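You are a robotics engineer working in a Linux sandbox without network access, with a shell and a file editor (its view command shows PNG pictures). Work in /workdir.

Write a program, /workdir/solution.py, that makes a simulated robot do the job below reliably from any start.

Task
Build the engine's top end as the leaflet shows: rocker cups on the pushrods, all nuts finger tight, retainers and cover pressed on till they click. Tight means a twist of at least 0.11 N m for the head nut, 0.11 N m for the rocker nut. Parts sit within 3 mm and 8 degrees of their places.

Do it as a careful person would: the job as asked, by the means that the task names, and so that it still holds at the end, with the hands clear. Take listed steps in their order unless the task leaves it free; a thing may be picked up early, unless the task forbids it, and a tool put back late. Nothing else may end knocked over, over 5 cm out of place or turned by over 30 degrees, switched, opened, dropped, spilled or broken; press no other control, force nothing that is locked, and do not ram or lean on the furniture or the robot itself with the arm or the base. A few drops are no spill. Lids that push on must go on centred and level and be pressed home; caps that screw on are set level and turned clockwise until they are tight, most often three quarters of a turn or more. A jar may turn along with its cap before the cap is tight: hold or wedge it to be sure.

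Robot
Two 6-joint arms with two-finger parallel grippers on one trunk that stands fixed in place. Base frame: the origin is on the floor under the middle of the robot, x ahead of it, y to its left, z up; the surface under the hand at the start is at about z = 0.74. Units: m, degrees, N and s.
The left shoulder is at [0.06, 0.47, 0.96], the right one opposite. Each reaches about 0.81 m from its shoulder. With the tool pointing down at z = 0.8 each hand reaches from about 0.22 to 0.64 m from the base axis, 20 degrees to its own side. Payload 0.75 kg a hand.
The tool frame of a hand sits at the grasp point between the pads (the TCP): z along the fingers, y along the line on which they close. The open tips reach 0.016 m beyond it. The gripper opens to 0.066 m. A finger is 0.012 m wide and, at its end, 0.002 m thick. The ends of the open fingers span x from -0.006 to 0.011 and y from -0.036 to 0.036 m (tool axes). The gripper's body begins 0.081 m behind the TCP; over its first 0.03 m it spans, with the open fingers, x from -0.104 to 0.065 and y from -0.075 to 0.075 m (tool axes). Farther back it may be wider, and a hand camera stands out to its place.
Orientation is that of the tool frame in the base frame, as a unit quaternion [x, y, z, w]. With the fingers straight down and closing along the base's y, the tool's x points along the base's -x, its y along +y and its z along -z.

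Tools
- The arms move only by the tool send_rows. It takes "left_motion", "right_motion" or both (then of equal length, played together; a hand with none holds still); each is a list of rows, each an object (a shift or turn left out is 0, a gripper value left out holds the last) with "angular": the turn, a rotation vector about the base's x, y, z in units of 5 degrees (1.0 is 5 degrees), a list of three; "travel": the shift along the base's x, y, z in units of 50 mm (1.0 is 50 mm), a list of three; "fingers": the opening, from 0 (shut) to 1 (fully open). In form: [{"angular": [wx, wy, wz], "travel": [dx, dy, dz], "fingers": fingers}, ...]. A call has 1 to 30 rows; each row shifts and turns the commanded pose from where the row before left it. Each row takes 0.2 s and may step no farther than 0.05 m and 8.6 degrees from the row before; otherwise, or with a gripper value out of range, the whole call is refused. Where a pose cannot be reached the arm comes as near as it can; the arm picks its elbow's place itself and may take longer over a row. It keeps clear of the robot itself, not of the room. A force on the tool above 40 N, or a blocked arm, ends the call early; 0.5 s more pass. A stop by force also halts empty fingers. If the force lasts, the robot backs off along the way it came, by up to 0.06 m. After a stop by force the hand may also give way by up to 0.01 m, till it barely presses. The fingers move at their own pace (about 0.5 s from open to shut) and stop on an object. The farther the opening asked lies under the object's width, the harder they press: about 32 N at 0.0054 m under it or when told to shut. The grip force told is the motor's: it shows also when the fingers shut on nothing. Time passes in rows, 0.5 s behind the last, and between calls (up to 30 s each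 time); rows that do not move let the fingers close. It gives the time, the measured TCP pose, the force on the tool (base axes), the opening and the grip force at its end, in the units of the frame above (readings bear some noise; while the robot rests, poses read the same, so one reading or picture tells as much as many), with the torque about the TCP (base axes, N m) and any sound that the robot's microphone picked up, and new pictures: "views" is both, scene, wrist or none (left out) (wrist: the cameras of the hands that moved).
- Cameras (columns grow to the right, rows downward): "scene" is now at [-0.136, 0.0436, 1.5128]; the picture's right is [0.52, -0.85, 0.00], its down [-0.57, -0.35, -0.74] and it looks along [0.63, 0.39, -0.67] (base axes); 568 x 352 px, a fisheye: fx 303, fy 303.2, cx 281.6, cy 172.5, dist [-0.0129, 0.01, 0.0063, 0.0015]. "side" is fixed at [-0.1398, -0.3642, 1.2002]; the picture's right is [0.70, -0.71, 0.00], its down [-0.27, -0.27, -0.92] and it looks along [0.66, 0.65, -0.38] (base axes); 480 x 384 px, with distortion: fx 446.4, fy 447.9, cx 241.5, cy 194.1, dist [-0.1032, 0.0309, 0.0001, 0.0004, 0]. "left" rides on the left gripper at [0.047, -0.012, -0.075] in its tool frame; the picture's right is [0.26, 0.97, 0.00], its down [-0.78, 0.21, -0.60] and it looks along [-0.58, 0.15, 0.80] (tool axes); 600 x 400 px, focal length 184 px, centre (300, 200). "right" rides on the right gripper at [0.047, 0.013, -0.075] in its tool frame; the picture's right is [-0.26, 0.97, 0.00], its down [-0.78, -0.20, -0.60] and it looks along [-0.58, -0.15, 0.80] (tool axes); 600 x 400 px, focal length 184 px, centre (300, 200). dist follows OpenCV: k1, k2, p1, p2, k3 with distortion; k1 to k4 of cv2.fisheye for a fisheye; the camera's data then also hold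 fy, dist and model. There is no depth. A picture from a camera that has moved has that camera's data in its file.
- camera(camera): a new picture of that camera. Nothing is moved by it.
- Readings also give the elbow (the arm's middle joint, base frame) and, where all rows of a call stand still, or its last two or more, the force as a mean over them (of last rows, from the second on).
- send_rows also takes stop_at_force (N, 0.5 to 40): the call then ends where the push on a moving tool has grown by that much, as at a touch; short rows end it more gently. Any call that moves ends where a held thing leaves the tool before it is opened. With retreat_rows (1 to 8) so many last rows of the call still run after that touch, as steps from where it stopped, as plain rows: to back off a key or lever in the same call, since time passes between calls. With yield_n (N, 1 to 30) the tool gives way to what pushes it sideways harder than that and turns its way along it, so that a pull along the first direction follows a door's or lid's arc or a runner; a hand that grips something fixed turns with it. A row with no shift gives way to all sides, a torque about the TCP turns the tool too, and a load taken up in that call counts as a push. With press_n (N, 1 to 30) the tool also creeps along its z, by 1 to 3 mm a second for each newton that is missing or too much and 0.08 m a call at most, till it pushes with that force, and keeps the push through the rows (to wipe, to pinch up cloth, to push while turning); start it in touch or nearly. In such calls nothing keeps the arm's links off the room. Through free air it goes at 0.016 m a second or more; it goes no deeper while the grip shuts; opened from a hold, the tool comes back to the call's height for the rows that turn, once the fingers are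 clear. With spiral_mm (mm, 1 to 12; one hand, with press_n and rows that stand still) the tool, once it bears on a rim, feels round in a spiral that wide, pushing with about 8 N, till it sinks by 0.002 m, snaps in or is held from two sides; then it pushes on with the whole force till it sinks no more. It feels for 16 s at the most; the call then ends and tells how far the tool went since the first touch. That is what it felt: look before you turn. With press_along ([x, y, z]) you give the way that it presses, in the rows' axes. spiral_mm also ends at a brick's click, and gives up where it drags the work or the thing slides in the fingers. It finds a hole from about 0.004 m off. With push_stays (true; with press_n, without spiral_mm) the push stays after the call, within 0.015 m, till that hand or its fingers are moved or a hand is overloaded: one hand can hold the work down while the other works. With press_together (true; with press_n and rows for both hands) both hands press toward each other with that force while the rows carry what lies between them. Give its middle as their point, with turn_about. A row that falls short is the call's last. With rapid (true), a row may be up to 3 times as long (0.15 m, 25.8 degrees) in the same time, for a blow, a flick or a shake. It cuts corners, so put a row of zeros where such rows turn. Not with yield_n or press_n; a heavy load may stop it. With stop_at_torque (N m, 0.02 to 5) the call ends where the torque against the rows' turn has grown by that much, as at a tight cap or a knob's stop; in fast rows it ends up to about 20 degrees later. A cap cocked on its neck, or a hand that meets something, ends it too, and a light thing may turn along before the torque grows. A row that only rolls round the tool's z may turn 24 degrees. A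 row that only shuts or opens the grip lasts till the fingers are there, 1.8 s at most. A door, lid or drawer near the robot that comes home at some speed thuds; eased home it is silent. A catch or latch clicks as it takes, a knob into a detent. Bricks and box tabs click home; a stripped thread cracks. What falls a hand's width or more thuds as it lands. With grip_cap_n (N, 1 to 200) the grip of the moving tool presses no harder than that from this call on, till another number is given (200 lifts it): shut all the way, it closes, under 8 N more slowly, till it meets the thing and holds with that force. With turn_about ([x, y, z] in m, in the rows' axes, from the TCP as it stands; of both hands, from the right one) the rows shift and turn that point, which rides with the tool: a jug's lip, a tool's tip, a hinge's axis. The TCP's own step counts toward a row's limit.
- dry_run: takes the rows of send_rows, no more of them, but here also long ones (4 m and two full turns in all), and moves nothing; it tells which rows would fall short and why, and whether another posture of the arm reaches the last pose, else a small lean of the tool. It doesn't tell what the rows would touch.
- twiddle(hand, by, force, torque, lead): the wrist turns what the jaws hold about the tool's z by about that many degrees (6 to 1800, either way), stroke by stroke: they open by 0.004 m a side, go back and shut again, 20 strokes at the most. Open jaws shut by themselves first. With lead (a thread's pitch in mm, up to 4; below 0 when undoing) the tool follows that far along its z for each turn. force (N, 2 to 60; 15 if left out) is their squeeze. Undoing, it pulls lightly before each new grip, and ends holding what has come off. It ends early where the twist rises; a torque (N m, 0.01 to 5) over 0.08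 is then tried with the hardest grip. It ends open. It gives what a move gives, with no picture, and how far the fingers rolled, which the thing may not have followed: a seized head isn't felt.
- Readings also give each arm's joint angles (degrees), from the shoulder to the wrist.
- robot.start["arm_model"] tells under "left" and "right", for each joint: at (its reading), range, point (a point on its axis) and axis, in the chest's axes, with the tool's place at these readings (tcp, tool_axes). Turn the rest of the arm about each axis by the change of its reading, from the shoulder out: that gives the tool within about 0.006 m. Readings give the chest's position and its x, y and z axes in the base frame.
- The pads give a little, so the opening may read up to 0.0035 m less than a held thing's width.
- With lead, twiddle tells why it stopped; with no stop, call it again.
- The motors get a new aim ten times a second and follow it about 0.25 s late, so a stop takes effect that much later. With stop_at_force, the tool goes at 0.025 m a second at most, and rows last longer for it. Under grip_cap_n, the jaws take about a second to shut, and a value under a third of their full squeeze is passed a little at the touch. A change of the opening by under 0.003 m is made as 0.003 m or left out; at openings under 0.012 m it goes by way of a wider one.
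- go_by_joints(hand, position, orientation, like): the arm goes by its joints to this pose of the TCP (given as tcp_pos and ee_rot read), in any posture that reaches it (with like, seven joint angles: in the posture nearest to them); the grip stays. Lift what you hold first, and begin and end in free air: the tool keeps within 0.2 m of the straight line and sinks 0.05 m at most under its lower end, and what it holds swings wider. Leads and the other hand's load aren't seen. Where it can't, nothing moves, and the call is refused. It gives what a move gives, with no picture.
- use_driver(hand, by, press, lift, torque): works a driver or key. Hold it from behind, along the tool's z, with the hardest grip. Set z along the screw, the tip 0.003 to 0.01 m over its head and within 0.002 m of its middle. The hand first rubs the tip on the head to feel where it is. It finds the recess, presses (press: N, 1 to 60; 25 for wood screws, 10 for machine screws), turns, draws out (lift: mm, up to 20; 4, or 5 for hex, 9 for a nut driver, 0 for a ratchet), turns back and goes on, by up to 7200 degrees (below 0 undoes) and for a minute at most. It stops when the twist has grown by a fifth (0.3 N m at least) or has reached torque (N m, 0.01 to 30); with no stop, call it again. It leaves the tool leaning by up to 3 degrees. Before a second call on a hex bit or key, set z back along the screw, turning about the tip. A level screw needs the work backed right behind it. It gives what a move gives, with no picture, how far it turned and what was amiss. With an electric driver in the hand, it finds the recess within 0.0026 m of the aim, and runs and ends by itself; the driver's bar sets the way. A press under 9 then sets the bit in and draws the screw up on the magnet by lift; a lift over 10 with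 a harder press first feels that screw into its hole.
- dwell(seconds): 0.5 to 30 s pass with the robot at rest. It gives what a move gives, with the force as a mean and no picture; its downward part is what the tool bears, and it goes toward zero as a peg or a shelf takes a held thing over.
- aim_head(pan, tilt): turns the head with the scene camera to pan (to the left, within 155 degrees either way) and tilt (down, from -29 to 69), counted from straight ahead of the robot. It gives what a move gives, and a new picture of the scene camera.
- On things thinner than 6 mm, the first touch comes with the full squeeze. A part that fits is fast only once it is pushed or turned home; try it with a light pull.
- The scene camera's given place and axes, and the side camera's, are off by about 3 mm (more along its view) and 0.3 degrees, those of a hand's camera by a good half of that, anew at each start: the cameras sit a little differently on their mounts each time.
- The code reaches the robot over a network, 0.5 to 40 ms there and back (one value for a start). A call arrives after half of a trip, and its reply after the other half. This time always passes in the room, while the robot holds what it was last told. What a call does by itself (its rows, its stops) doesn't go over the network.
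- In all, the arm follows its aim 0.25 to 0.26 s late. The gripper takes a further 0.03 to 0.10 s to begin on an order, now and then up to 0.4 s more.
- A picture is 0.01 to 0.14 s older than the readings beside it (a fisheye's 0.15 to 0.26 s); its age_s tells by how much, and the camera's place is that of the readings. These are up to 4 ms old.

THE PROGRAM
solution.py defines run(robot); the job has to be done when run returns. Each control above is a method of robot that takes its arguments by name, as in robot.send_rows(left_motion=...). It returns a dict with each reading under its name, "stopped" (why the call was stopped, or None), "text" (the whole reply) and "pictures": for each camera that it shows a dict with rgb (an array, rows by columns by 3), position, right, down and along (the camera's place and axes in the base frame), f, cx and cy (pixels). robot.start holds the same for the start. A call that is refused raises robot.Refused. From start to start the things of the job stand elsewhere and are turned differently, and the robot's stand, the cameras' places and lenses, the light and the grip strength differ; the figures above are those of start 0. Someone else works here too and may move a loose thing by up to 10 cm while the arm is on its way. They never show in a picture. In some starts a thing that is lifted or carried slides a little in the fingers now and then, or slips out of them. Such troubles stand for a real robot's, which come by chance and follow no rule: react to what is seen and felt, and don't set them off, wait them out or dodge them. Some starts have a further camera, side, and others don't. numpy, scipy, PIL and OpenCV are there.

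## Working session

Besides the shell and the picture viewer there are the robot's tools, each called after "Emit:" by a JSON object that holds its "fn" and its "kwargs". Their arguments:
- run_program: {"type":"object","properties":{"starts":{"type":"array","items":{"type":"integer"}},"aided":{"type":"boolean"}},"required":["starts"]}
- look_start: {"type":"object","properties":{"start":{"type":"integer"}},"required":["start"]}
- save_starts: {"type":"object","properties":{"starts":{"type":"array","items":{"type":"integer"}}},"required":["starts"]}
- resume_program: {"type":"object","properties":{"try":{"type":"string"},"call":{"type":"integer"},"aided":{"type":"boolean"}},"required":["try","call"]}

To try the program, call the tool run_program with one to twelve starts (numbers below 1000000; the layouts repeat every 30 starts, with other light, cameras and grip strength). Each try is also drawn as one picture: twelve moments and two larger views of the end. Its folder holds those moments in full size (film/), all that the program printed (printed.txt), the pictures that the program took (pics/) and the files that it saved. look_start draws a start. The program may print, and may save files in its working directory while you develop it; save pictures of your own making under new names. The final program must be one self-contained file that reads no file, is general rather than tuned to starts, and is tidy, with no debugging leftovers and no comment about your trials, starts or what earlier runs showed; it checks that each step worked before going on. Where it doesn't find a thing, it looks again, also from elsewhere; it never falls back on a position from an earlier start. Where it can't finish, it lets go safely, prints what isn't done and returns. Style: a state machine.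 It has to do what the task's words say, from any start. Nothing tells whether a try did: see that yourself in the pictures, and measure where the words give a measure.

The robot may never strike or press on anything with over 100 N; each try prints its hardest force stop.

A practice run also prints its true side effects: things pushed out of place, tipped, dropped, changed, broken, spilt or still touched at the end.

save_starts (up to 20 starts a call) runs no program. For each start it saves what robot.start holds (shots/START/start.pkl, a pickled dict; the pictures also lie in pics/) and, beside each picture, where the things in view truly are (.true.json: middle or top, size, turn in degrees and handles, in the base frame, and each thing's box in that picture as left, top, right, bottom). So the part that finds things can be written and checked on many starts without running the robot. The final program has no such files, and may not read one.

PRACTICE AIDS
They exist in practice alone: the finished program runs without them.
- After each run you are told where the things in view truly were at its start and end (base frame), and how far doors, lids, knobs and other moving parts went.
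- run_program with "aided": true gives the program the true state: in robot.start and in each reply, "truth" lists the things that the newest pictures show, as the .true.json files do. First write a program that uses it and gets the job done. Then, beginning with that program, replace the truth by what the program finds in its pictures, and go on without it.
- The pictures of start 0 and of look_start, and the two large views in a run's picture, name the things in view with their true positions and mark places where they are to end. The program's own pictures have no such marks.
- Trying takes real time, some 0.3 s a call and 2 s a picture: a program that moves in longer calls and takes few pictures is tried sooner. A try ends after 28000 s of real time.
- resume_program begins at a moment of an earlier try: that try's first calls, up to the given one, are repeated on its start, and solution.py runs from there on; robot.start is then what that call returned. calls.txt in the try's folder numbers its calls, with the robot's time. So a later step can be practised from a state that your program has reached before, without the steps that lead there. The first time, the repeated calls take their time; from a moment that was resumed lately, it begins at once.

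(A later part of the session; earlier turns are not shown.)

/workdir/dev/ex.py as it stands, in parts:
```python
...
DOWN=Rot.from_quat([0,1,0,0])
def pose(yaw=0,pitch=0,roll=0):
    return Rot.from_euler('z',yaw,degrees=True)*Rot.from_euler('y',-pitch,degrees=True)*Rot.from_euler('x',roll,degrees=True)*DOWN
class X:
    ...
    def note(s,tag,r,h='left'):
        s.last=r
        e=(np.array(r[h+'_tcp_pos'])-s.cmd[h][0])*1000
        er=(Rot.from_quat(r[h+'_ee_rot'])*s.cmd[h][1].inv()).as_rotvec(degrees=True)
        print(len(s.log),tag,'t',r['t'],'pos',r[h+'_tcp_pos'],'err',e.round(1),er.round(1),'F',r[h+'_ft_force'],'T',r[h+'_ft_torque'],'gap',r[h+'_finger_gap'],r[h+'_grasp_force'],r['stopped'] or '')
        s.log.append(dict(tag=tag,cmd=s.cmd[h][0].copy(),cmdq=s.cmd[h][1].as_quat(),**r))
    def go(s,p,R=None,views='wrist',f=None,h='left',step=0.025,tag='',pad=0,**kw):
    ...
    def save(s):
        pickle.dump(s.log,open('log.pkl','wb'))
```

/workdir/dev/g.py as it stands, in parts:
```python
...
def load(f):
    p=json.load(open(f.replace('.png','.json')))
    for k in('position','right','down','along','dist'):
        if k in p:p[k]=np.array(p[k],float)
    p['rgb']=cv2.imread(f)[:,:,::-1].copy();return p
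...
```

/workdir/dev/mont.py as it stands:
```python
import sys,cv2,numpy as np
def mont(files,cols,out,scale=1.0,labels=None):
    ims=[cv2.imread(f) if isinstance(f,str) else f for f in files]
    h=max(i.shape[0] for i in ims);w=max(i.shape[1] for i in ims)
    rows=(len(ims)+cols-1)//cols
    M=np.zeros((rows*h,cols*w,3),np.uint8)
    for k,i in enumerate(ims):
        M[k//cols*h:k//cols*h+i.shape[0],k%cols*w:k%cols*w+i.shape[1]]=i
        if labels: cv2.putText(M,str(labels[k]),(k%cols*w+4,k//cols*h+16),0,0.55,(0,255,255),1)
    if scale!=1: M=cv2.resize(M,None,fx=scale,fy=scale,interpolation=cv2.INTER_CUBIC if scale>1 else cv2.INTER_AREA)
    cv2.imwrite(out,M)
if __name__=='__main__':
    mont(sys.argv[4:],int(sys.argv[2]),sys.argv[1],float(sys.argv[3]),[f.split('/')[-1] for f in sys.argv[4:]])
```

View /workdir/tmp/m.png

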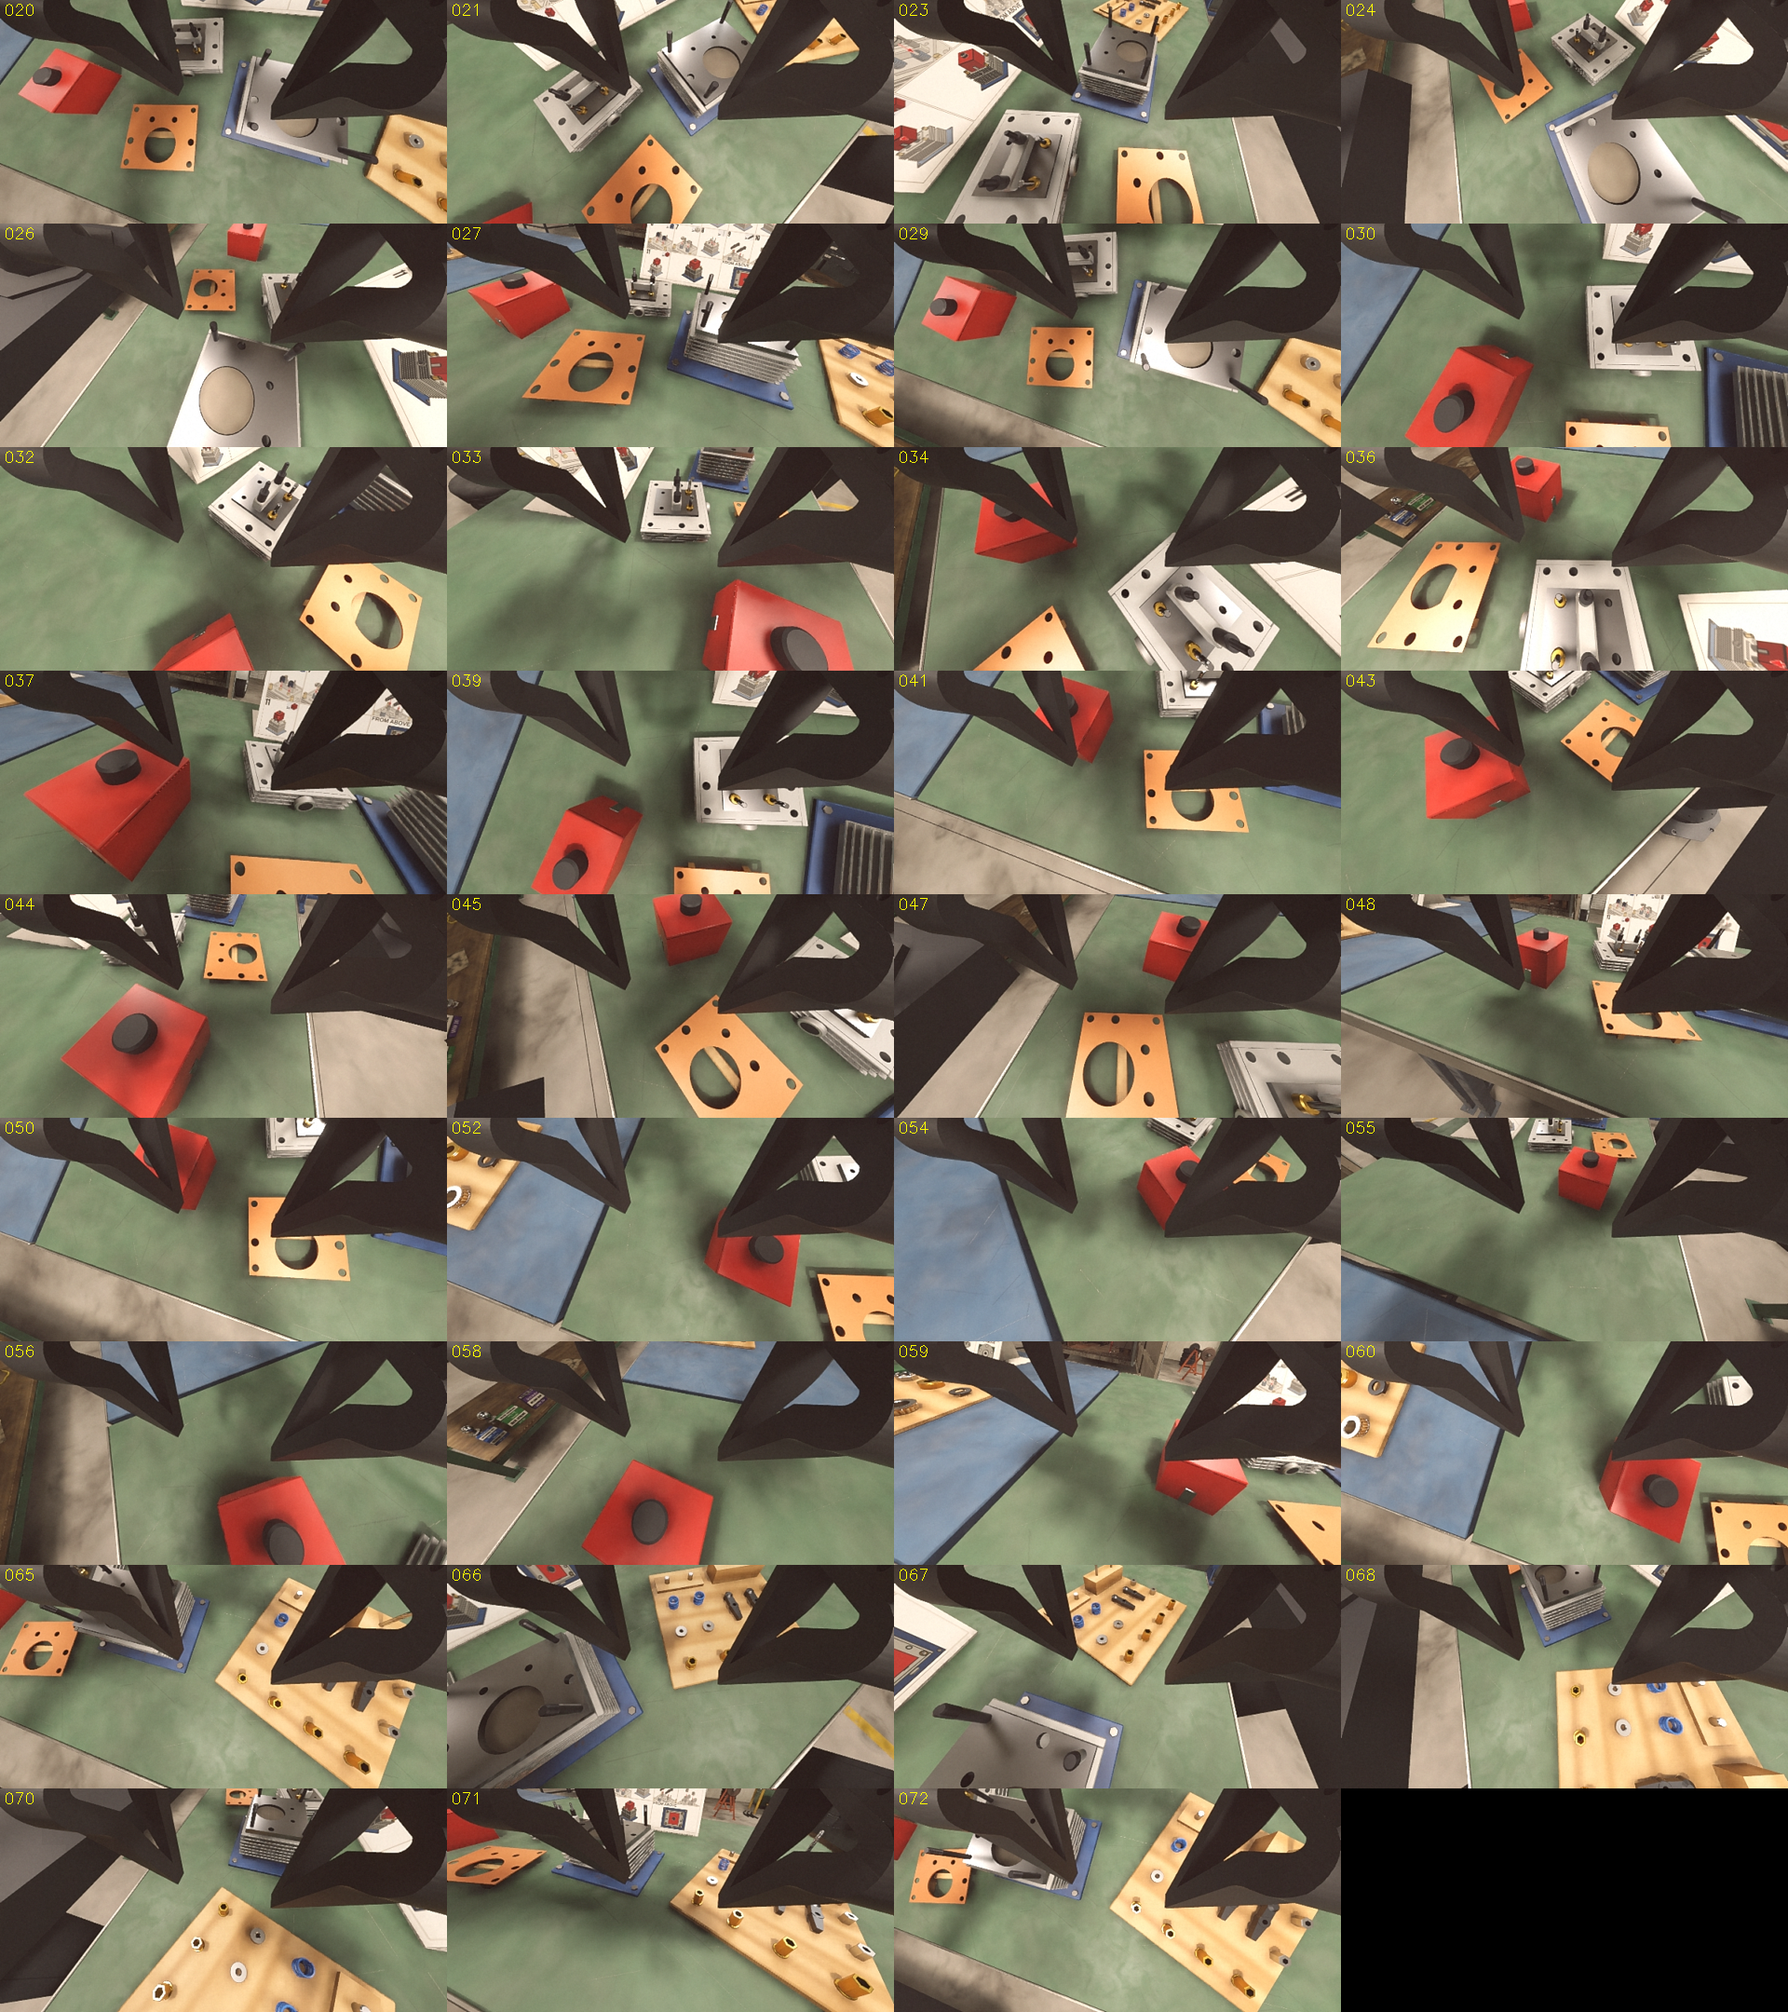

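```bash
cd /workdir/dev && cat > kin.py <<'E'
import numpy as np
from scipy.spatial.transform import Rotation as Rot
IDX=[0,1,3,4,5,6]
def rodr(v):
    a=np.linalg.norm(v)
    if a<1e-12: return np.eye(3)
    k=v/a;K=np.array([[0,-k[2],k[1]],[k[2],0,-k[0]],[-k[1],k[0],0]])
    return np.eye(3)+np.sin(a)*K+(1-np.cos(a))*K@K
class Kin:
    def __init__(s,m,chest=(0,0,0.96)):
        s.q0=np.radians(np.array(m['at'])[IDX]);s.P=np.array(m['point'])[IDX]+chest
        s.A=np.array(m['axis'])[IDX];s.A/=np.linalg.norm(s.A,axis=1)[:,None]
        s.p=np.array(m['tcp'])+chest;s.R=Rot.from_matrix(np.array(m['tool_axes']).T).as_matrix()
    def fk(s,q,jac=False):
        R=np.eye(3);t=np.zeros(3);P=[];A=[]
        for j in range(6):
            P.append(R@s.P[j]+t);A.append(R@s.A[j])
            Rj=rodr(s.A[j]*(q[j]-s.q0[j]));t=t+R@(s.P[j]-Rj@s.P[j]);R=R@Rj
        p=R@s.p+t;R=R@s.R
        if not jac:return p,R
        P=np.array(P);A=np.array(A)
        return p,R,np.vstack([np.cross(A,p-P).T,A.T]),P,A
    def ik(s,p,R,q):
        q=np.array(q,float)
        for i in range(30):
            p1,R1,J,_,_=s.fk(q,True)
            e=np.r_[p-p1,Rot.from_matrix(R@R1.T).as_rotvec()]
            d=np.linalg.solve(J,e);q+=d*min(1,0.3/(abs(d).max()+1e-12))
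            if abs(d).max()<1e-7:break
        return q
E
python3 - <<'E'
from g import *
from kin import *
st=pickle.load(open('../shots/0/start.pkl','rb'))
K=Kin(st['arm_model']['left'])
p,R,J,P,A=K.fk(np.zeros(6),True);print(p,R,P,A)
L=pickle.load(open('../runs/005_start0/log.pkl','rb'))
off=np.array([-0.0115,0.094,-0.003])
prev=None
for i,l in enumerate(L):
    if i==0: continue
    q=np.radians(np.array(l['left_joint angles'])[IDX])
    p,R=K.fk(q)
    qr=K.ik(np.array(l['left_tcp_pos']),Rot.from_quat(l['left_ee_rot']).as_matrix(),q)
    c=l['cmd']+(off if i>5 else 0)
    qc=K.ik(c,Rot.from_quat(l['cmdq']).as_matrix(),q)
    if prev is not None and (i<56 and i%2==0 or i>55): print(i,((p-l['left_tcp_pos'])*1000).round(1),'dqc',np.degrees(qc-prev).round(1),'e',np.degrees(qc-qr).round(2),'q',np.degrees(qr).round(2))
    prev=qc
E
```

```text
[0.1196 0.47   1.7598] [[ 1.      0.0008 -0.0009]
 [-0.0008  1.     -0.    ]
 [ 0.0009  0.      1.    ]] [[0.06   0.47   0.912 ]
 [0.06   0.47   0.96  ]
 [0.1195 0.47   1.26  ]
 [0.1196 0.47   1.4601]
 [0.1196 0.47   1.5601]
 [0.1197 0.47   1.6648]] [[ 0.      0.     -1.    ]
 [-0.      1.      0.    ]
 [-0.      1.      0.    ]
 [ 0.     -0.     -1.    ]
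 [ 0.      1.      0.    ]
 [ 0.0001  0.     -1.    ]]
2 [-0.3  0.3 -0.3] dqc [-18.   37.9 -43.5  14.1  -0.6 -24. ] e [-0.15  0.55 -1.93 -0.55  0.88  0.39] q [-8.76 41.93 51.59  3.92 47.14 -5.69]
4 [-0.3 -0.5  0.5] dqc [ 8.6  4.9 -9.1 -6.5  5.3 10.3] e [ 0.08  0.5  -1.86 -0.41  1.27  0.21] q [  8.54  47.33  41.64 -10.4   52.46  16.71]
6 [-0.1 -0.2 -0.9] dqc [-0.8  1.9 -3.6  0.5  1.5 -1.1] e [ 0.06  0.56 -1.95 -0.14  1.24 -0.03] q [ 15.79  61.13  15.4  -14.19  66.21  21.86]
8 [-0.5  0.2 -0.9] dqc [ -8.7  -5.9  11.    5.9  -7.6 -10.5] e [-0.05 -2.53  0.11 -0.27  0.14  0.19] q [  8.73  41.5   70.85 -16.38  31.87  24.56]
10 [ 0.1  0.3 -0.1] dqc [ -9.7   0.   -0.1  13.2   0.2 -19. ] e [-0.03 -2.19 -0.35 -1.5   0.21  1.43] q [-10.36  38.47  76.23   8.84  28.   -12.09]
12 [ 0.4 -0.5 -0.1] dqc [ 14.5 -28.5  14.3 -17.7  32.   26.3] e [ 0.34 -1.95  0.23 -0.83  0.33  0.35] q [-5.64 12.55 84.74  0.95 64.14 -0.73]
14 [-0.2  0.1  0.1] dqc [ -1.   15.6 -11.1   1.8  15.4  -1.3] e [-0.02  0.73 -0.22 -0.4   0.19  0.05] q [ 5.31 20.49 90.19  2.21 88.59  4.84]
16 [ 0.  -0.5 -0.2] dqc [ -9.1  -2.4   2.8   7.   -7.9 -51.6] e [ 0.25 -2.26  1.57 -0.61 -2.41  0.34] q [ -1.61  10.48 105.18   0.56  67.44 -91.72]
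18 [ 0.3  0.  -0.2] dqc [ 9.3 -0.2 -0.4 -8.6 -5.5 52.4] e [-0.51 -0.44 -0.07  1.3  -1.05 -1.04] q [ 14.2   10.48 104.3   -1.25  66.78 104.66]
20 [-0.2 -0.5  0. ] dqc [ -6.6  51.6 -71.3   9.1  69.1 -11.5] e [ 0.22  1.09 -1.25 -0.47  0.76  0.01] q [  4.44  32.7   73.18   2.87 103.47   4.57]
22 [0.  0.3 0.1] dqc [ -0.8 -13.   21.5  -3.9 -23.6 -47.9] e [ 0.22 -2.89  1.94 -1.16 -2.27  0.23] q [-18.21  33.17  79.37  -8.61  74.73 -64.98]
24 [0.4 0.  0.6] dqc [  4.6  -1.    2.4   5.1   7.5 143.1] e [ 0.42 -1.75 -0.1  -0.32  0.11  0.41] q [-20.94  33.41  79.02   5.35  78.13  27.63]
26 [ 0.1 -0.1 -0.1] dqc [ -15.9  -18.8   36.9   18.5  -34.2 -120.3] e [ 0.12 -1.25  0.6  -1.13 -1.52  0.63] q [-29.85   8.9  123.48  19.67  33.67 -44.76]
28 [ 0.1  0.1 -0.2] dqc [ -9.7 -64.4  93.4   9.5 -57.8  -5.9] e [ 0.23 -1.19  0.44 -1.23 -0.3   0.79] q [-25.34   5.7  106.08   1.2   69.32 -25.94]
30 [-0.1  0.2  0.1] dqc [ -2.4 -10.   12.8  -3.7 -18.4 -48.9] e [ 0.93 -1.19  1.13 -2.15 -1.98  2.21] q [-27.21   7.65 121.14  -9.9   56.27 -71.23]
32 [ 0.  -0.4  0.1] dqc [  6.2  -1.7   3.2   4.    8.  144. ] e [ 0.42 -0.16 -0.59 -0.24  0.69  0.46] q [-30.16   8.26 120.54   4.19  60.75  17.59]
34 [-0.3 -0.1 -0.3] dqc [ -33.   -12.9   23.8   31.7  -19.1 -149.1] e [ 1.44  0.55  0.73 -1.67 -2.06  2.38] q [-54.99 -11.25 150.34  33.43  33.5  -82.11]
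36 [ 0.1 -0.7 -0.3] dqc [-15.3 -19.1   6.7  10.2 -16.  -18.6] e [ 0.47 -1.23  0.46 -1.25 -1.11  0.78] q [-36.45   8.98 101.76   1.22  71.18 -36.8 ]
38 [ 0.  -0.1  0.1] dqc [ -3.4 -11.7  19.1   2.1 -23.2 -50.7] e [ 0.42 -3.15  2.41 -1.4  -2.98  0.62] q [-43.32  33.76  75.28  -9.19  74.47 -90.2 ]
40 [-0.1  0.5 -0.1] dqc [  3.7  -4.5   8.6   0.9   5.9 143.5] e [ 0.58 -1.27 -0.9  -0.73  0.99  0.57] q [-45.37  34.99  73.2    1.64  83.     4.42]
42 [-0.2 -0.3 -0.2] dqc [ -22.2   -8.4   20.3   23.6  -19.1 -126.7] e [ 0.74 -0.79  0.56 -1.45 -1.68  0.8 ] q [-63.08  16.72 107.43  25.06  50.69 -77.7 ]
44 [-0.3  0.1 -0. ] dqc [ 31.5 -64.2  79.2  19.  -38.8  36.3] e [ 1.2  -0.64 -0.38 -1.02  0.58  0.99] q [ -5.39  -3.62 107.52   1.02  76.59  -5.21]
46 [0.1 0.3 0.3] dqc [ -5.   14.1 -11.4  11.4  13.8  -6.6] e [-0.14  1.67 -2.39  0.2   1.92 -0.61] q [35.52 34.01 73.03 11.24 88.33 34.32]
48 [-0.3  0.  -0.2] dqc [ -5.4  -8.2  12.7   1.6 -14.4 -45.8] e [ 0.49 -1.65  0.32 -1.41 -1.23  0.6 ] q [ 34.74  20.86  95.51   1.37  66.22 -55.4 ]
50 [ 0.4  0.6 -0.4] dqc [  6.3   6.1 -10.8 -10.8   4.1  50.3] e [-0.45  0.39 -0.34  1.67 -1.11 -1.26] q [ 45.25  30.45  77.01  -1.63  73.56 136.01]
52 [0.4 0.2 0.5] dqc [-26.9  39.6 -68.8  40.5  62.7 -41.8] e [ 0.08  2.28 -3.71  0.67  2.71 -0.11] q [ 31.66  46.73  52.74  15.36 104.79  33.18]
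54 [-0.3 -0.1 -0.2] dqc [-5.5  5.4  3.5 -0.  -8.9 -5.5] e [ 0.47  1.7  -0.47 -0.67  0.24  0.26] q [  7.04   0.83 109.52   0.67  68.24   7.21]
56 [-0.1  0.1 -0.3] dqc [-0.   0.2 -0.2 -0.   0.  -0. ] e [ 0.44  1.82 -1.   -0.58  0.4   0.2 ] q [  7.02   1.05 109.61   0.58  68.17   7.23]
57 [-0.2 -0.3 -0.3] dqc [-0.   0.2 -0.2 -0.   0.  -0. ] e [ 0.51  1.77 -1.18 -0.61  0.4   0.27] q [  6.94   1.28 109.57   0.62  68.21   7.13]
58 [-0.1 -0.2 -0.2] dqc [-0.   0.2 -0.2 -0.   0.  -0. ] e [ 0.48  1.63 -1.3  -0.64  0.43  0.25] q [  6.95   1.59 109.47   0.65  68.22   7.13]
59 [-0.   0.4  0.2] dqc [-0.   0.2 -0.2 -0.   0.  -0. ] e [ 0.47  1.51 -1.19 -0.64  0.45  0.25] q [  6.93   1.88 109.15   0.65  68.25   7.11]
60 [-0.2 -0.2 -0.2] dqc [-0.   0.2 -0.2 -0.   0.  -0. ] e [ 0.57  1.68 -1.25 -0.61  0.56  0.34] q [  6.81   1.89 108.98   0.62  68.19   7.  ]
61 [-0.3  0.1 -0.3] dqc [ 0.  -0.2  0.2  0.  -0.   0. ] e [ 0.65  1.49 -0.98 -0.61  0.49  0.41] q [  6.76   1.91 108.93   0.62  68.22   6.95]
62 [-0.3  0.1 -0.3] dqc [ 0.  -0.2  0.2  0.  -0.   0. ] e [ 0.67  1.31 -0.76 -0.61  0.44  0.43] q [  6.76   1.91 108.93   0.62  68.22   6.95]
63 [-0.3  0.  -0.2] dqc [ 0.  -0.2  0.2  0.  -0.   0. ] e [ 0.7   1.13 -0.55 -0.61  0.41  0.47] q [  6.74   1.91 108.95   0.62  68.2    6.93]
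64 [-0.   0.1  0. ] dqc [ 0.  -0.2  0.2  0.  -0.   0. ] e [ 0.73  0.91 -0.41 -0.64  0.27  0.5 ] q [  6.74   1.96 109.03   0.65  68.3    6.92]
65 [-0.3  0.2 -0. ] dqc [ 0.  -0.2  0.2  0.  -0.   0. ] e [ 0.74  0.8  -0.66 -0.68  0.4   0.53] q [  6.75   1.89 109.5    0.68  68.12   6.91]
66 [-0.1 -0.2  0.1] dqc [ 0.  -0.2  0.2  0.  -0.   0. ] e [ 0.67  0.65 -0.59 -0.57  0.35  0.43] q [  6.84   1.87 109.64   0.57  68.12   7.04]
67 [ 0.3 -0.2 -0.1] dqc [ 0.  -0.2  0.2  0.  -0.   0. ] e [ 0.71  0.47 -0.53 -0.6   0.24  0.47] q [  6.82   1.88 109.81   0.6   68.18   7.02]
68 [ 0.1 -0.3 -0.1] dqc [ 0.  -0.2  0.2  0.  -0.   0. ] e [ 0.76  0.3  -0.73 -0.63  0.38  0.54] q [  6.79   1.87 110.23   0.63  68.     6.97]
69 [-0.3 -0.  -0.4] dqc [-0.2 -0.   0.  -0.  -0.  -0.2] e [ 0.67  0.23 -0.66 -0.64  0.27  0.45] q [  6.72   1.92 110.18   0.65  68.1    6.89]
70 [-0.1  0.1 -0.3] dqc [-0.2 -0.   0.  -0.  -0.  -0.2] e [ 0.58  0.3  -0.76 -0.63  0.42  0.36] q [  6.65   1.83 110.32   0.63  67.95   6.82]
71 [-0.   0.3  0.3] dqc [-0.2 -0.   0.  -0.  -0.  -0.2] e [ 0.48  0.28 -0.75 -0.63  0.42  0.26] q [  6.58   1.82 110.33   0.63  67.95   6.76]
72 [-0.   0.1  0.2] dqc [-0.2 -0.   0.  -0.  -0.  -0.2] e [ 0.45  0.27 -0.71 -0.63  0.39  0.23] q [  6.45   1.82 110.31   0.63  67.97   6.63]
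73 [-0.3 -0.3 -0.2] dqc [-0.2 -0.   0.  -0.  -0.  -0.2] e [ 0.66  0.23 -0.68 -0.63  0.4   0.44] q [  6.08   1.84 110.31   0.63  67.96   6.26]
74 [-0.3 -0.3 -0. ] dqc [-0.2 -0.   0.  -0.  -0.  -0.2] e [ 0.59  0.19 -0.67 -0.63  0.43  0.37] q [  5.98   1.86 110.33   0.63  67.92   6.16]
75 [-0.3 -0.3 -0.1] dqc [ 0.2  0.  -0.   0.   0.   0.2] e [ 0.76  0.21 -0.68 -0.63  0.41  0.54] q [  5.98   1.85 110.31   0.63  67.94   6.16]
76 [-0.3 -0.3 -0.2] dqc [ 0.2  0.  -0.   0.   0.   0.2] e [ 0.92  0.24 -0.7  -0.63  0.4   0.7 ] q [  5.98   1.84 110.3    0.63  67.96   6.16]
77 [ 0.1 -0.2 -0.5] dqc [ 0.2  0.  -0.   0.   0.   0.2] e [ 0.86  0.37 -0.79 -0.63  0.37  0.64] q [  6.21   1.74 110.37   0.63  67.99   6.38]
78 [ 0.  -0.  -0.3] dqc [ 0.2  0.  -0.   0.   0.   0.2] e [ 0.89  0.36 -0.82 -0.63  0.41  0.67] q [  6.34   1.77 110.37   0.63  67.96   6.51]
79 [ 0.1 -0.1  0.3] dqc [ 0.2  0.  -0.   0.   0.   0.2] e [ 0.87  0.39 -0.87 -0.63  0.42  0.65] q [  6.52   1.76 110.39   0.63  67.95   6.7 ]
80 [ 0.2 -0.6  0.3] dqc [ 0.2  0.  -0.   0.   0.   0.2] e [ 1.01  0.43 -0.91 -0.63  0.43  0.79] q [  6.54   1.74 110.41   0.63  67.95   6.72]
81 [ 0.4 -0.3  0.2] dqc [ 0.2  0.  -0.   0.   0.   0.2] e [ 0.82  0.51 -0.99 -0.63  0.44  0.6 ] q [  6.89   1.69 110.45   0.63  67.95   7.07]
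82 [0.4 0.1 0.1] dqc [ 0.2  0.  -0.   0.   0.   0.2] e [ 0.92  0.53 -0.99 -0.63  0.42  0.7 ] q [  6.96   1.69 110.43   0.63  67.97   7.14]
83 [ 0.1 -0.2 -0.1] dqc [ 0.  -0.1 -0.1 -0.   0.2  0. ] e [ 0.87  0.42 -1.02 -0.63  0.56  0.65] q [  7.     1.74 110.33   0.63  68.02   7.18]
84 [-0.  -0.1 -0.1] dqc [ 0.  -0.1 -0.1 -0.   0.2  0. ] e [ 0.87  0.38 -1.08 -0.64  0.54  0.66] q [  7.     1.7  110.27   0.65  68.23   7.18]
85 [-0.1  0.1 -0.3] dqc [ 0.  -0.1 -0.1 -0.   0.2  0. ] e [ 0.84  0.31 -1.14 -0.64  0.68  0.62] q [  7.03   1.71 110.22   0.65  68.27   7.21]
86 [-0.3  0.1 -0.3] dqc [ 0.  -0.1 -0.1 -0.   0.2  0. ] e [ 0.85  0.26 -1.18 -0.66  0.66  0.75] q [  7.03   1.69 110.14   0.66  68.49   7.09]
87 [0.1 0.1 0. ] dqc [ 0.  -0.1 -0.1 -0.   0.2  0. ] e [ 0.84  0.18 -1.17 -0.66  0.72  0.62] q [  7.04   1.7  110.     0.66  68.61   7.21]
88 [-0.1  0.3  0.1] dqc [ 0.  -0.1 -0.1 -0.   0.2  0. ] e [ 0.8   0.16 -1.14 -0.66  0.71  0.59] q [  7.07   1.65 109.86   0.66  68.81   7.25]
89 [ 0.2 -0.1  0.3] dqc [-0.   0.1  0.1  0.  -0.2 -0. ] e [ 0.77  0.22 -0.96 -0.66  0.46  0.55] q [  7.1    1.65 109.8    0.66  68.87   7.28]
90 [0.2 0.2 0.2] dqc [-0.   0.1  0.1  0.  -0.2 -0. ] e [ 0.73  0.29 -0.82 -0.66  0.26  0.51] q [  7.15   1.65 109.78   0.66  68.89   7.33]
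91 [0.4 0.1 0.2] dqc [-0.   0.1  0.1  0.  -0.2 -0. ] e [ 0.72  0.39 -0.74 -0.64  0.19  0.5 ] q [  7.16   1.62 109.82   0.65  68.77   7.34]
92 [ 0.2 -0.1  0.2] dqc [-0.   0.1  0.1  0.  -0.2 -0. ] e [ 0.74  0.45 -0.6  -0.61  0.23  0.5 ] q [  7.14   1.63 109.8    0.61  68.54   7.33]
93 [ 0.  -0.4  0.1] dqc [-0.   0.1  0.1  0.  -0.2 -0. ] e [ 0.69  0.52 -0.56 -0.6   0.23  0.45] q [  7.19   1.63 109.88   0.6   68.35   7.39]
94 [-0.2 -0.2  0.1] dqc [-0.   0.1  0.1  0.  -0.2 -0. ] e [ 0.65  0.61 -0.76 -0.58  0.45  0.41] q [  7.22   1.61 110.2    0.58  67.94   7.42]
95 [-0.4 -0.2 -0.3] dqc [-0.   0.1  0.1  0.  -0.2 -0. ] e [ 0.72  0.7  -0.69 -0.69  0.42  0.52] q [  7.16   1.59 110.24   0.69  67.79   7.32]
96 [-0.3 -0.2 -0.1] dqc [-0.   0.1  0.1  0.  -0.2 -0. ] e [ 0.72  0.77 -0.62 -0.69  0.27  0.52] q [  7.16   1.59 110.29   0.69  67.74   7.32]
```

```bash
cd /workdir && cat >> dev/ex.py <<'E'
from kin import *
class XJ(X):
    def __init__(s,robot):
        X.__init__(s,robot);s.K=Kin(robot.start['arm_model']['left'],np.array(robot.start['chest position']))
    def qr(s,r=None):
        r=r or s.last
        return np.radians(np.array(r['left_joint angles'])[IDX])
    def sync(s,p,R):
        r=s.r.go_by_joints(hand='left',position=list(p),orientation=list(R.as_quat()))
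        s.cmd['left']=[np.array(p,float),R];s.note('sync',r);print(r['text'][-400:])
        s.qc=s.K.ik(np.array(p),R.as_matrix(),s.qr())
    def jgo(s,dq,n=1,tag='',views='none',pad=0):
        rows=[]
        s.qc=s.K.ik(s.cmd['left'][0],s.cmd['left'][1].as_matrix(),s.qr())
        for i in range(n):
            s.qc=s.qc+np.radians(dq)/n;p,R=s.K.fk(s.qc);R=Rot.from_matrix(R)
            rows.append({'travel':list((p-s.cmd['left'][0])/0.05),'angular':list((R*s.cmd['left'][1].inv()).as_rotvec(degrees=True)/5)})
            s.cmd['left']=[p,R]
        r=s.r.send_rows(left_motion=rows+[{}]*pad,views=views);s.note(tag,r);return r
E
cat > solution.py <<'E'
import sys;sys.path.insert(0,'/workdir/dev')
from ex import *
def run(robot):
    x=XJ(robot)
    x.go([0.35,-0.3,1.0],DOWN,h='right',views='none')
    x.sync([0.44,0.335,0.95],DOWN)
    x.note('dwell',robot.dwell(seconds=2))
    for j in range(6):
        u=np.eye(6)[j]
        x.jgo(-u*3,3,'j%d'%j);x.jgo(u*5,4,'j%d'%j);x.note('j%d'%j,robot.dwell(seconds=2))
        for i in range(6):x.jgo(u*0.1,1,'j%d'%j)
        for i in range(22):x.jgo(-u*0.25,1,'j%d'%j)
        x.note('j%d'%j,robot.dwell(seconds=2))
        for i in range(4):x.jgo(u*1.0,1,'j%d'%j)
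        x.jgo(-u*1.1,1,'j%d'%j)
    def around(c,tag,rs=(0.0,)):
        c=np.array(c)
        for yaw,pitch,back,dz in((0,-20,0.0,0),(-50,-10,0.02,0),(-90,0,0.05,0),(50,-10,0.02,0),(90,0,0.05,0),(0,20,0.10,-0.02),(0,0,0.0,0.0)):
            d=Rot.from_euler('z',yaw,degrees=True).apply([-back,0,dz])
            x.go(c+d,pose(yaw,pitch),tag=tag,step=0.015)
    x.go([0.445,0.335,0.97],DOWN,views='none')
    around([0.455,0.335,0.925],'block')
    around([0.53,0.536,0.88],'head')
    x.go([0.44,0.536,0.88],pose(0,10),tag='head')
    x.go([0.44,0.536,0.82],pose(0,25),tag='head')
    x.go([0.38,0.6,0.95],DOWN,views='none')
    around([0.42,0.72,0.89],'cover')
    x.go([0.4,0.4,1.0],DOWN,views='none')
    x.go([0.42,0.08,0.97],DOWN,views='wrist')
    x.go([0.42,0.04,0.92],pose(-25,-10),views='wrist')
    for p in([0.40,0.13,0.82],[0.345,0.03,0.82],[0.42,-0.02,0.82],[0.46,0.08,0.82],[0.52,0.10,0.83]):
        x.go(p,pose(-21,0),tag='tray',step=0.012)
    x.go([0.42,0.08,0.92],DOWN,views='none')
    x.go([0.40,0.03,0.83],pose(-110,10),tag='tray',step=0.012)
    x.go([0.40,0.03,0.92],DOWN,views='none')
    x.go([0.44,-0.02,0.89],pose(-21,20),tag='tray',step=0.012)
    for f in (0.75,0.5,0.3,0.15,0):
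        x.go([0.42,0.04,0.9],pose(-21,-20),f=f,pad=4,tag='fing')
    x.save()
E
```

```text
(no output)
```

Emit:
{"fn": "run_program", "kwargs": {"starts": [0]}}

```text
start 0: the program ran to its end; ended at 302 s after 267 calls; force stops 0; side effects: none; picture: runs/006_start0/film.png
truly, at the start (base frame, m): locating dowel middle [0.566, 0.089, 0.76], turned -111.0 degrees; locating dowel middle [0.548, 0.042, 0.76], turned -111.0 degrees; copper head gasket middle [0.355, 0.532, 0.755], turned -76.0 degrees; cylinder head middle [0.53, 0.536, 0.784], turned -76.0 degrees; valve spring middle [0.51, 0.11, 0.761], turned -111.0 degrees; engine pushrod middle [0.522, -0.023, 0.805], turned -111.0 degrees; rocker arm middle [0.444, 0.018, 0.757], turned -111.0 degrees; valve spring middle [0.492, 0.064, 0.761], turned -111.0 degrees; engine pushrod middle [0.503, -0.075, 0.805], turned -111.0 degrees; rocker arm middle [0.427, -0.024, 0.757], turned -111.0 degrees; head nut middle [0.398, 0.153, 0.761], turned -111.0 degrees; head nut middle [0.377, 0.099, 0.761], turned -111.0 degrees; head nut middle [0.356, 0.045, 0.761], turned -111.0 degrees; head nut middle [0.335, -0.009, 0.761], turned -111.0 degrees; spring retainer middle [0.454, 0.132, 0.754], turned -111.0 degrees; rocker nut middle [0.439, -0.074, 0.757], turned -111.0 degrees
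truly, at the end (base frame, m): locating dowel middle [0.566, 0.089, 0.76], turned -111.0 degrees; locating dowel middle [0.548, 0.042, 0.76], turned -111.0 degrees; copper head gasket middle [0.355, 0.532, 0.755], turned -76.0 degrees; cylinder head middle [0.53, 0.536, 0.784], turned -76.0 degrees; valve spring middle [0.51, 0.11, 0.761], turned -111.0 degrees; engine pushrod middle [0.522, -0.023, 0.805], turned -111.0 degrees; rocker arm middle [0.444, 0.018, 0.757], turned -111.0 degrees; valve spring middle [0.492, 0.064, 0.761], turned -111.0 degrees; engine pushrod middle [0.503, -0.075, 0.805], turned -111.0 degrees; rocker arm middle [0.427, -0.024, 0.757], turned -111.0 degrees; head nut middle [0.398, 0.153, 0.761], turned -111.0 degrees; head nut middle [0.377, 0.099, 0.761], turned -111.0 degrees; head nut middle [0.356, 0.045, 0.761], turned -111.0 degrees; head nut middle [0.335, -0.009, 0.761], turned -111.0 degrees; spring retainer middle [0.454, 0.132, 0.754], turned -111.0 degrees; rocker nut middle [0.439, -0.074, 0.757], turned -111.0 degrees
75] err [-3.1  0.7 -2.5] [-0.7  0.1  0. ] F [-3.9, -1.4, -0.3] T [0.01, -0.12, -0.04] gap 0.0659 0.1 
250  t 265.7 pos [0.4012, 0.403, 0.9864] err [  1.2   3.  -13.6] [0.5 2.1 0.1] F [0.2, 0.6, -1.8] T [0.01, -0.08, -0.01] gap 0.0659 0.0 
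251  t 268.9 pos [0.4197, 0.0852, 0.9659] err [-0.3  5.2 -4.1] [0.7 0.1 0. ] F [-3.4, 4.2, -1.4] T [-0.04, -0.07, 0.02] gap 0.0659 0.2 
252  t 270.2 pos [0.4219, 0.0491, 0.9213] err [1.9 9.1 1.3] [ 0.1 -0.9  3.6] F [-1.8, 2.5, -0.5] T [-0.03, -0.05, 0.0] gap 0.0659 0.1 
253 tray t 273.2 pos [0.3946, 0.1401, 0.8083] err [ -5.4  10.1 -11.7] [1.  0.6 2.5] F [3.2, -3.9, -1.6] T [0.05, 0.09, 0.0] gap 0.0659 0.0 
254 tray t 275.8 pos [0.3425, 0.0427, 0.8217] err [-2.5 12.7  1.7] [-0.3 -1.   2.9] F [-1.7, 4.0, -0.1] T [-0.08, -0.07, 0.01] gap 0.0659 0.0 
255 tray t 277.9 pos [0.4174, -0.0099, 0.8204] err [-2.6 10.1  0.4] [-0.2 -1.   2.9] F [-4.3, 5.5, 0.1] T [-0.03, -0.05, 0.0] gap 0.0659 0.0 
256 tray t 280.3 pos [0.4531, 0.0929, 0.8017] err [ -6.9  12.9 -18.3] [1.4 0.7 2.9] F [5.1, -4.0, -1.3] T [0.08, 0.06, 0.01] gap 0.0659 0.1 
257 tray t 282.1 pos [0.5167, 0.11, 0.8312] err [-3.3 10.   1.2] [-0.3 -0.8  2.9] F [-6.0, 4.4, 0.0] T [-0.03, -0.03, -0.02] gap 0.0659 0.0 
258  t 283.8 pos [0.4206, 0.0906, 0.9041] err [  0.6  10.6 -15.9] [ 1.4 -0.1  2.7] F [4.2, -3.8, 0.2] T [-0.08, -0.07, -0.04] gap 0.0659 0.0 
259 tray t 287.6 pos [0.3986, 0.0434, 0.8335] err [-1.4 13.4  3.5] [-0.4  1.8  3. ] F [-2.7, 2.7, 0.6] T [0.04, 0.02, 0.01] gap 0.0659 0.0 
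260  t 291.5 pos [0.4, 0.0416, 0.9199] err [ 0.  11.6 -0.1] [ 0.3 -1.3  2.7] F [-3.5, 5.6, -1.3] T [-0.07, -0.07, -0.03] gap 0.0659 0.1 
261 tray t 293.5 pos [0.441, -0.0083, 0.8928] err [ 1.  11.7  2.8] [-1.2 -0.4  2.9] F [1.1, -1.3, 1.0] T [0.07, 0.06, 0.01] gap 0.0659 0.0 
262 fing t 295.0 pos [0.4258, 0.0307, 0.896] err [ 5.8 -9.3 -4. ] [ -4.3 -13.6   2.9] F [-3.0, 3.5, 0.0] T [-0.07, -0.09, 0.02] gap 0.05 0.1 
263 fing t 296.8 pos [0.4251, 0.0318, 0.8884] err [  5.1  -8.2 -11.6] [ -3.6 -13.    3. ] F [-2.8, 1.7, 0.5] T [-0.06, -0.02, -0.01] gap 0.0331 0.2 
264 fing t 298.5 pos [0.4258, 0.0306, 0.8965] err [ 5.8 -9.4 -3.5] [ -4.3 -13.4   2.9] F [-1.9, 1.9, 0.4] T [-0.05, -0.06, 0.0] gap 0.0202 0.0 
265 fing t 300.1 pos [0.4249, 0.0323, 0.8864] err [  4.9  -7.7 -13.6] [ -3.6 -12.7   2.9] F [0.0, -0.6, -0.6] T [0.0, -0.05, 0.02] gap 0.0101 0.1 
266 fing t 301.9 pos [0.4261, 0.0308, 0.8963] err [ 6.1 -9.2 -3.7] [ -4.3 -13.4   2.9] F [-1.8, 2.6, 0.7] T [-0.09, -0.1, 0.01] gap 0.0 25.2
```

```bash
cd /workdir/dev; cat > plot.py <<'E'
import numpy as np,cv2
def plot(series,w=900,h=260,title=''):
    im=np.full((h,w,3),255,np.uint8)
    xs=np.concatenate([np.asarray(s[0],float) for s in series]);ys=np.concatenate([np.asarray(s[1],float) for s in series])
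    x0,x1,y0,y1=xs.min(),xs.max()+1e-9,ys.min(),ys.max()+1e-9
    X=lambda x:int(50+(x-x0)/(x1-x0)*(w-60));Y=lambda y:int(h-20-(y-y0)/(y1-y0)*(h-40))
    for y in np.linspace(y0,y1,5):cv2.line(im,(50,Y(y)),(w,Y(y)),(220,220,220));cv2.putText(im,'%.2f'%y,(0,Y(y)+4),0,.4,(0,0,0))
    for x in np.linspace(x0,x1,6):cv2.putText(im,'%.1f'%x,(X(x)-20,h-4),0,.4,(0,0,0))
    if y0<0<y1:cv2.line(im,(50,Y(0)),(w,Y(0)),(120,120,120))
    cols=[(255,0,0),(0,0,255),(0,150,0),(150,0,150),(0,150,150),(0,0,0)]
    for k,s in enumerate(series):
        pts=[(X(a),Y(b)) for a,b in zip(s[0],s[1])]
        if len(s)<3:
            for a,b in zip(pts,pts[1:]):cv2.line(im,a,b,cols[k%6],1,cv2.LINE_AA)
        for a in pts:cv2.circle(im,a,2,cols[k%6],-1)
    cv2.putText(im,title,(60,14),0,.5,(0,0,0));return im
E
python3 - <<'E'
from g import *
from kin import *
from plot import plot
st=pickle.load(open('../shots/0/start.pkl','rb'))
K=Kin(st['arm_model']['left'])
L=pickle.load(open('../runs/006_start0/log.pkl','rb'))
print(L[1]['text'][-300:])
for i,l in enumerate(L):
    ex=[t for t in l['text'].split('\n') if not t.startswith(('left_','right_','t:','chest','head','left joints'))]
    if ex: print(i,ex)
    q=np.radians(np.array(l['left_joint angles'])[IDX])
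    l['q']=np.degrees(K.ik(np.array(l['left_tcp_pos']),Rot.from_quat(l['left_ee_rot']).as_matrix(),q))
    l['qc']=np.degrees(K.ik(l['cmd'],Rot.from_quat(l['cmdq']).as_matrix(),q))
    if i in(1,2):print(l['q'],l['qc'])
    if i>220: print(i,(l['qc']-L[i-1]['qc']).round(0),(l['qc']-l['q']).round(2))
ims=[]
for j in range(6):
    S=[l for l in L if l['tag']=='j%d'%j]
    ims.append(plot([(range(len(S)),[l['qc'][j] for l in S]),(range(len(S)),[l['q'][j] for l in S])],600,300,'j%d'%j))
mont(ims,3,'../tmp/m.png')
E
```

```text
rque: [-0.05, 0.05, 0.0]
right_finger_gap: 0.0659
right_grasp_force: 0.0
right_joint angles: [30.6, -2.7, 0.0, 104.5, 0.4, 79.2, 30.5]
right_elbow: [0.099, -0.447, 1.262]
chest position: [0.0, -0.0001, 0.96]
chest axes: [[1.0, 0.0, 0.0], [0.0, 1.0, 0.0], [0.0, 0.0, 1.0]]
head pan, tilt: [31.6, 42.4]
0 ["right joints allow a turn about the tool's z of: [140.0, -200.0]"]
[19.8856 11.4079 96.4395 -0.0582 72.3465 19.9747] [19.5483 11.4614 96.484   0.0135 72.1018 19.5009]
[19.6732 11.5333 96.5034 -0.018  72.2649 19.8647] [19.5483 11.4614 96.484   0.0135 72.1018 19.5009]
221 [-0. -0. -0. -0.  0.  1.] [ 0.11 -0.66 -0.51  0.11  0.41  0.55]
222 [ 0.  0.  0. -0. -0.  1.] [ 0.11 -0.66 -0.51  0.14  0.52  0.05]
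223 [-0. -0. -0.  0.  0.  1.] [ 0.08 -0.67 -0.53  0.21  0.39  0.31]
224 [ 0. -0. -0. -0.  0. -1.] [ 0.12 -0.7  -0.52  0.13  0.21 -0.15]
225 [-0. -0. -4. -0.  4. -0.] [ 0.02 -0.86 -1.06  0.1   0.8  -0.  ]
226 [ -3.  17. -15.   5.  17.  -4.] [-0.04 -0.16 -0.61  0.38  0.48 -0.03]
227 [  4. -10.  15. -11. -15. -44.] [ 0.34 -2.1  -0.23 -0.26  0.35 -0.27]
228 [ -8.  -5.   7.   5. -10. -49.] [ 0.27 -2.25  0.03 -0.37 -0.19  0.25]
229 [  5.   3.  -5.  10.   5. 142.] [ 0.06 -0.41  0.05  0.62 -0.14 -0.12]
230 [  8.   2.  -4. -10.  -2.  51.] [ 0.25 -0.11 -0.7   0.07 -0.02  0.38]
231 [  6. -27.  42. -16. -32. -73.] [ 0.14 -1.25  0.08 -0.   -0.47 -0.03]
232 [-12.  23. -37.  16.  30. -23.] [ 0.18  0.42 -1.25  0.31  0.61  0.06]
233 [-26.  28. -36.  -2.  28. -26.] [-0.01  0.23 -1.44 -0.04  0.92 -0.4 ]
234 [  0. -13.  22.  -6. -23. -47.] [ 0.08 -2.28 -0.1  -0.41 -0.01 -0.02]
235 [ -7.   0.  -1.   9.  -5. -50.] [ 0.35 -1.91 -0.51 -0.19 -0.55  0.1 ]
236 [  5.   0.  -0.   7.   7. 143.] [ 0.23 -1.56  0.25  0.51 -0.03  0.36]
237 [ 7. -3.  5. -7. -9. 49.] [ 0.19 -2.68  0.42  0.55 -0.56 -0.03]
238 [ -10.  -22.   42.    9.  -39. -108.] [-0.   -1.79  0.43  0.36 -0.34 -0.26]
239 [  4.  23. -44.  -9.  40.  12.] [ 0.5  -0.01 -0.76 -0.31  0.37  0.28]
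240 [ -3. -20.  32.   3. -22.  -4.] [ 0.24 -2.3   0.41  0.03 -0.24  0.36]
241 [ -2.   3.  15.  20. -32. -21.] [ 0.41  0.21  0.17 -1.19 -0.7   1.64]
242 [-10. -11. -21. -23.  55.  12.] [-0.1  -1.54 -0.55 -0.49  0.18  0.2 ]
243 [ -8.  32. -33. -10.  19.  -6.] [ 0.11 -0.02 -0.39 -0.28  0.34  0.22]
244 [ -3. -11.  16.  -1. -21. -50.] [ 0.18 -2.54  0.81 -0.67 -0.82  0.27]
245 [ -7.   5.  -9.  11.   2. -51.] [ 0.06 -0.58  0.11 -0.1  -0.55 -0.23]
246 [  5.  -3.   5.   3.   7. 144.] [ 0.1  -2.08  0.29  0.14 -0.08  0.36]
247 [  6.  -7.  11.  -3. -13.  47.] [ 0.31 -2.26  0.49  0.02 -0.26 -0.03]
248 [ -23.  -12.   25.   25.  -23. -132.] [ 0.2  -1.8   0.26 -0.76  0.18  0.66]
249 [ 18.  16. -32. -25.  25.  36.] [ 0.53 -0.13 -0.32 -0.55 -0.04  0.77]
250 [ 46. -23.  10.   0.  13.  46.] [ 0.5  -2.03 -0.26  0.05  0.17  0.37]
251 [ 36.  39. -52.   0.  14.  36.] [ 0.21  0.6  -1.85  0.38  0.66  0.22]
252 ['left hand out of reach, approached as far as the arm can: row 4 (row 4: the arm is stretched; short by 0.008 m and 3.0 degrees)']
252 [  1.  24. -34.   4.  20. -22.] [ 0.65  0.27  0.18  0.27  0.27 -2.89]
253 [ -4. -26.  69.  -4. -52.  -1.] [ 0.29 -0.06 -2.51  0.33  1.39 -2.36]
254 [ 12.   8. -15.   0.   7.  12.] [ 0.27  3.   -5.33  0.76  3.11 -2.99]
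255 [ -3.  38. -75.  -0.  37.  -3.] [  0.13  16.58 -33.18   0.72  17.34  -2.83]
256 [ -9. -30.  60.  -0. -30.  -9.] [ 0.28  0.67 -5.    0.53  2.86 -2.82]
257 [ -5.  10. -22.  -0.  12.  -5.] [ 0.46  4.78 -9.16  0.29  5.13 -2.52]
258 [  8. -23.  25.   0.  -3.  29.] [ 0.45  0.37 -3.74  1.01  2.42 -2.47]
259 [   2.    7.    5.    9.  -17. -112.] [ 1.35  2.32 -3.83 -1.72  0.82 -0.95]
260 [  3.   0. -18.  -9.  23. 117.] [ 0.3   3.31 -6.12  1.22  3.28 -2.54]
261 [  4.   3.   2. -12. -21. -14.] [ 0.58  3.31 -5.86  0.71  3.21 -3.35]
262 ['left hand out of reach, approached as far as the arm can: row 5 (row 5: the arm is stretched; short by 0.009 m and 6.0 degrees)']
262 [ -9.  15. -31.  21.  49. -10.] [-2.31  1.65 -0.78  6.24 11.78 -3.47]
263 [-0. -1.  1. -0. -1. -0.] [-2.29  0.1   0.79  6.16 10.88 -3.69]
264 [ 0.  1. -3.  0.  1.  0.] [-2.27  0.9   0.79  6.13 10.78 -3.39]
265 [-0. -1.  2. -0. -1. -0.] [-2.2   0.42 -0.27  5.99 11.35 -3.43]
266 [ 0.  1. -3.  0.  1.  0.] [-2.23  1.28 -0.02  6.17 11.2  -3.27]
```

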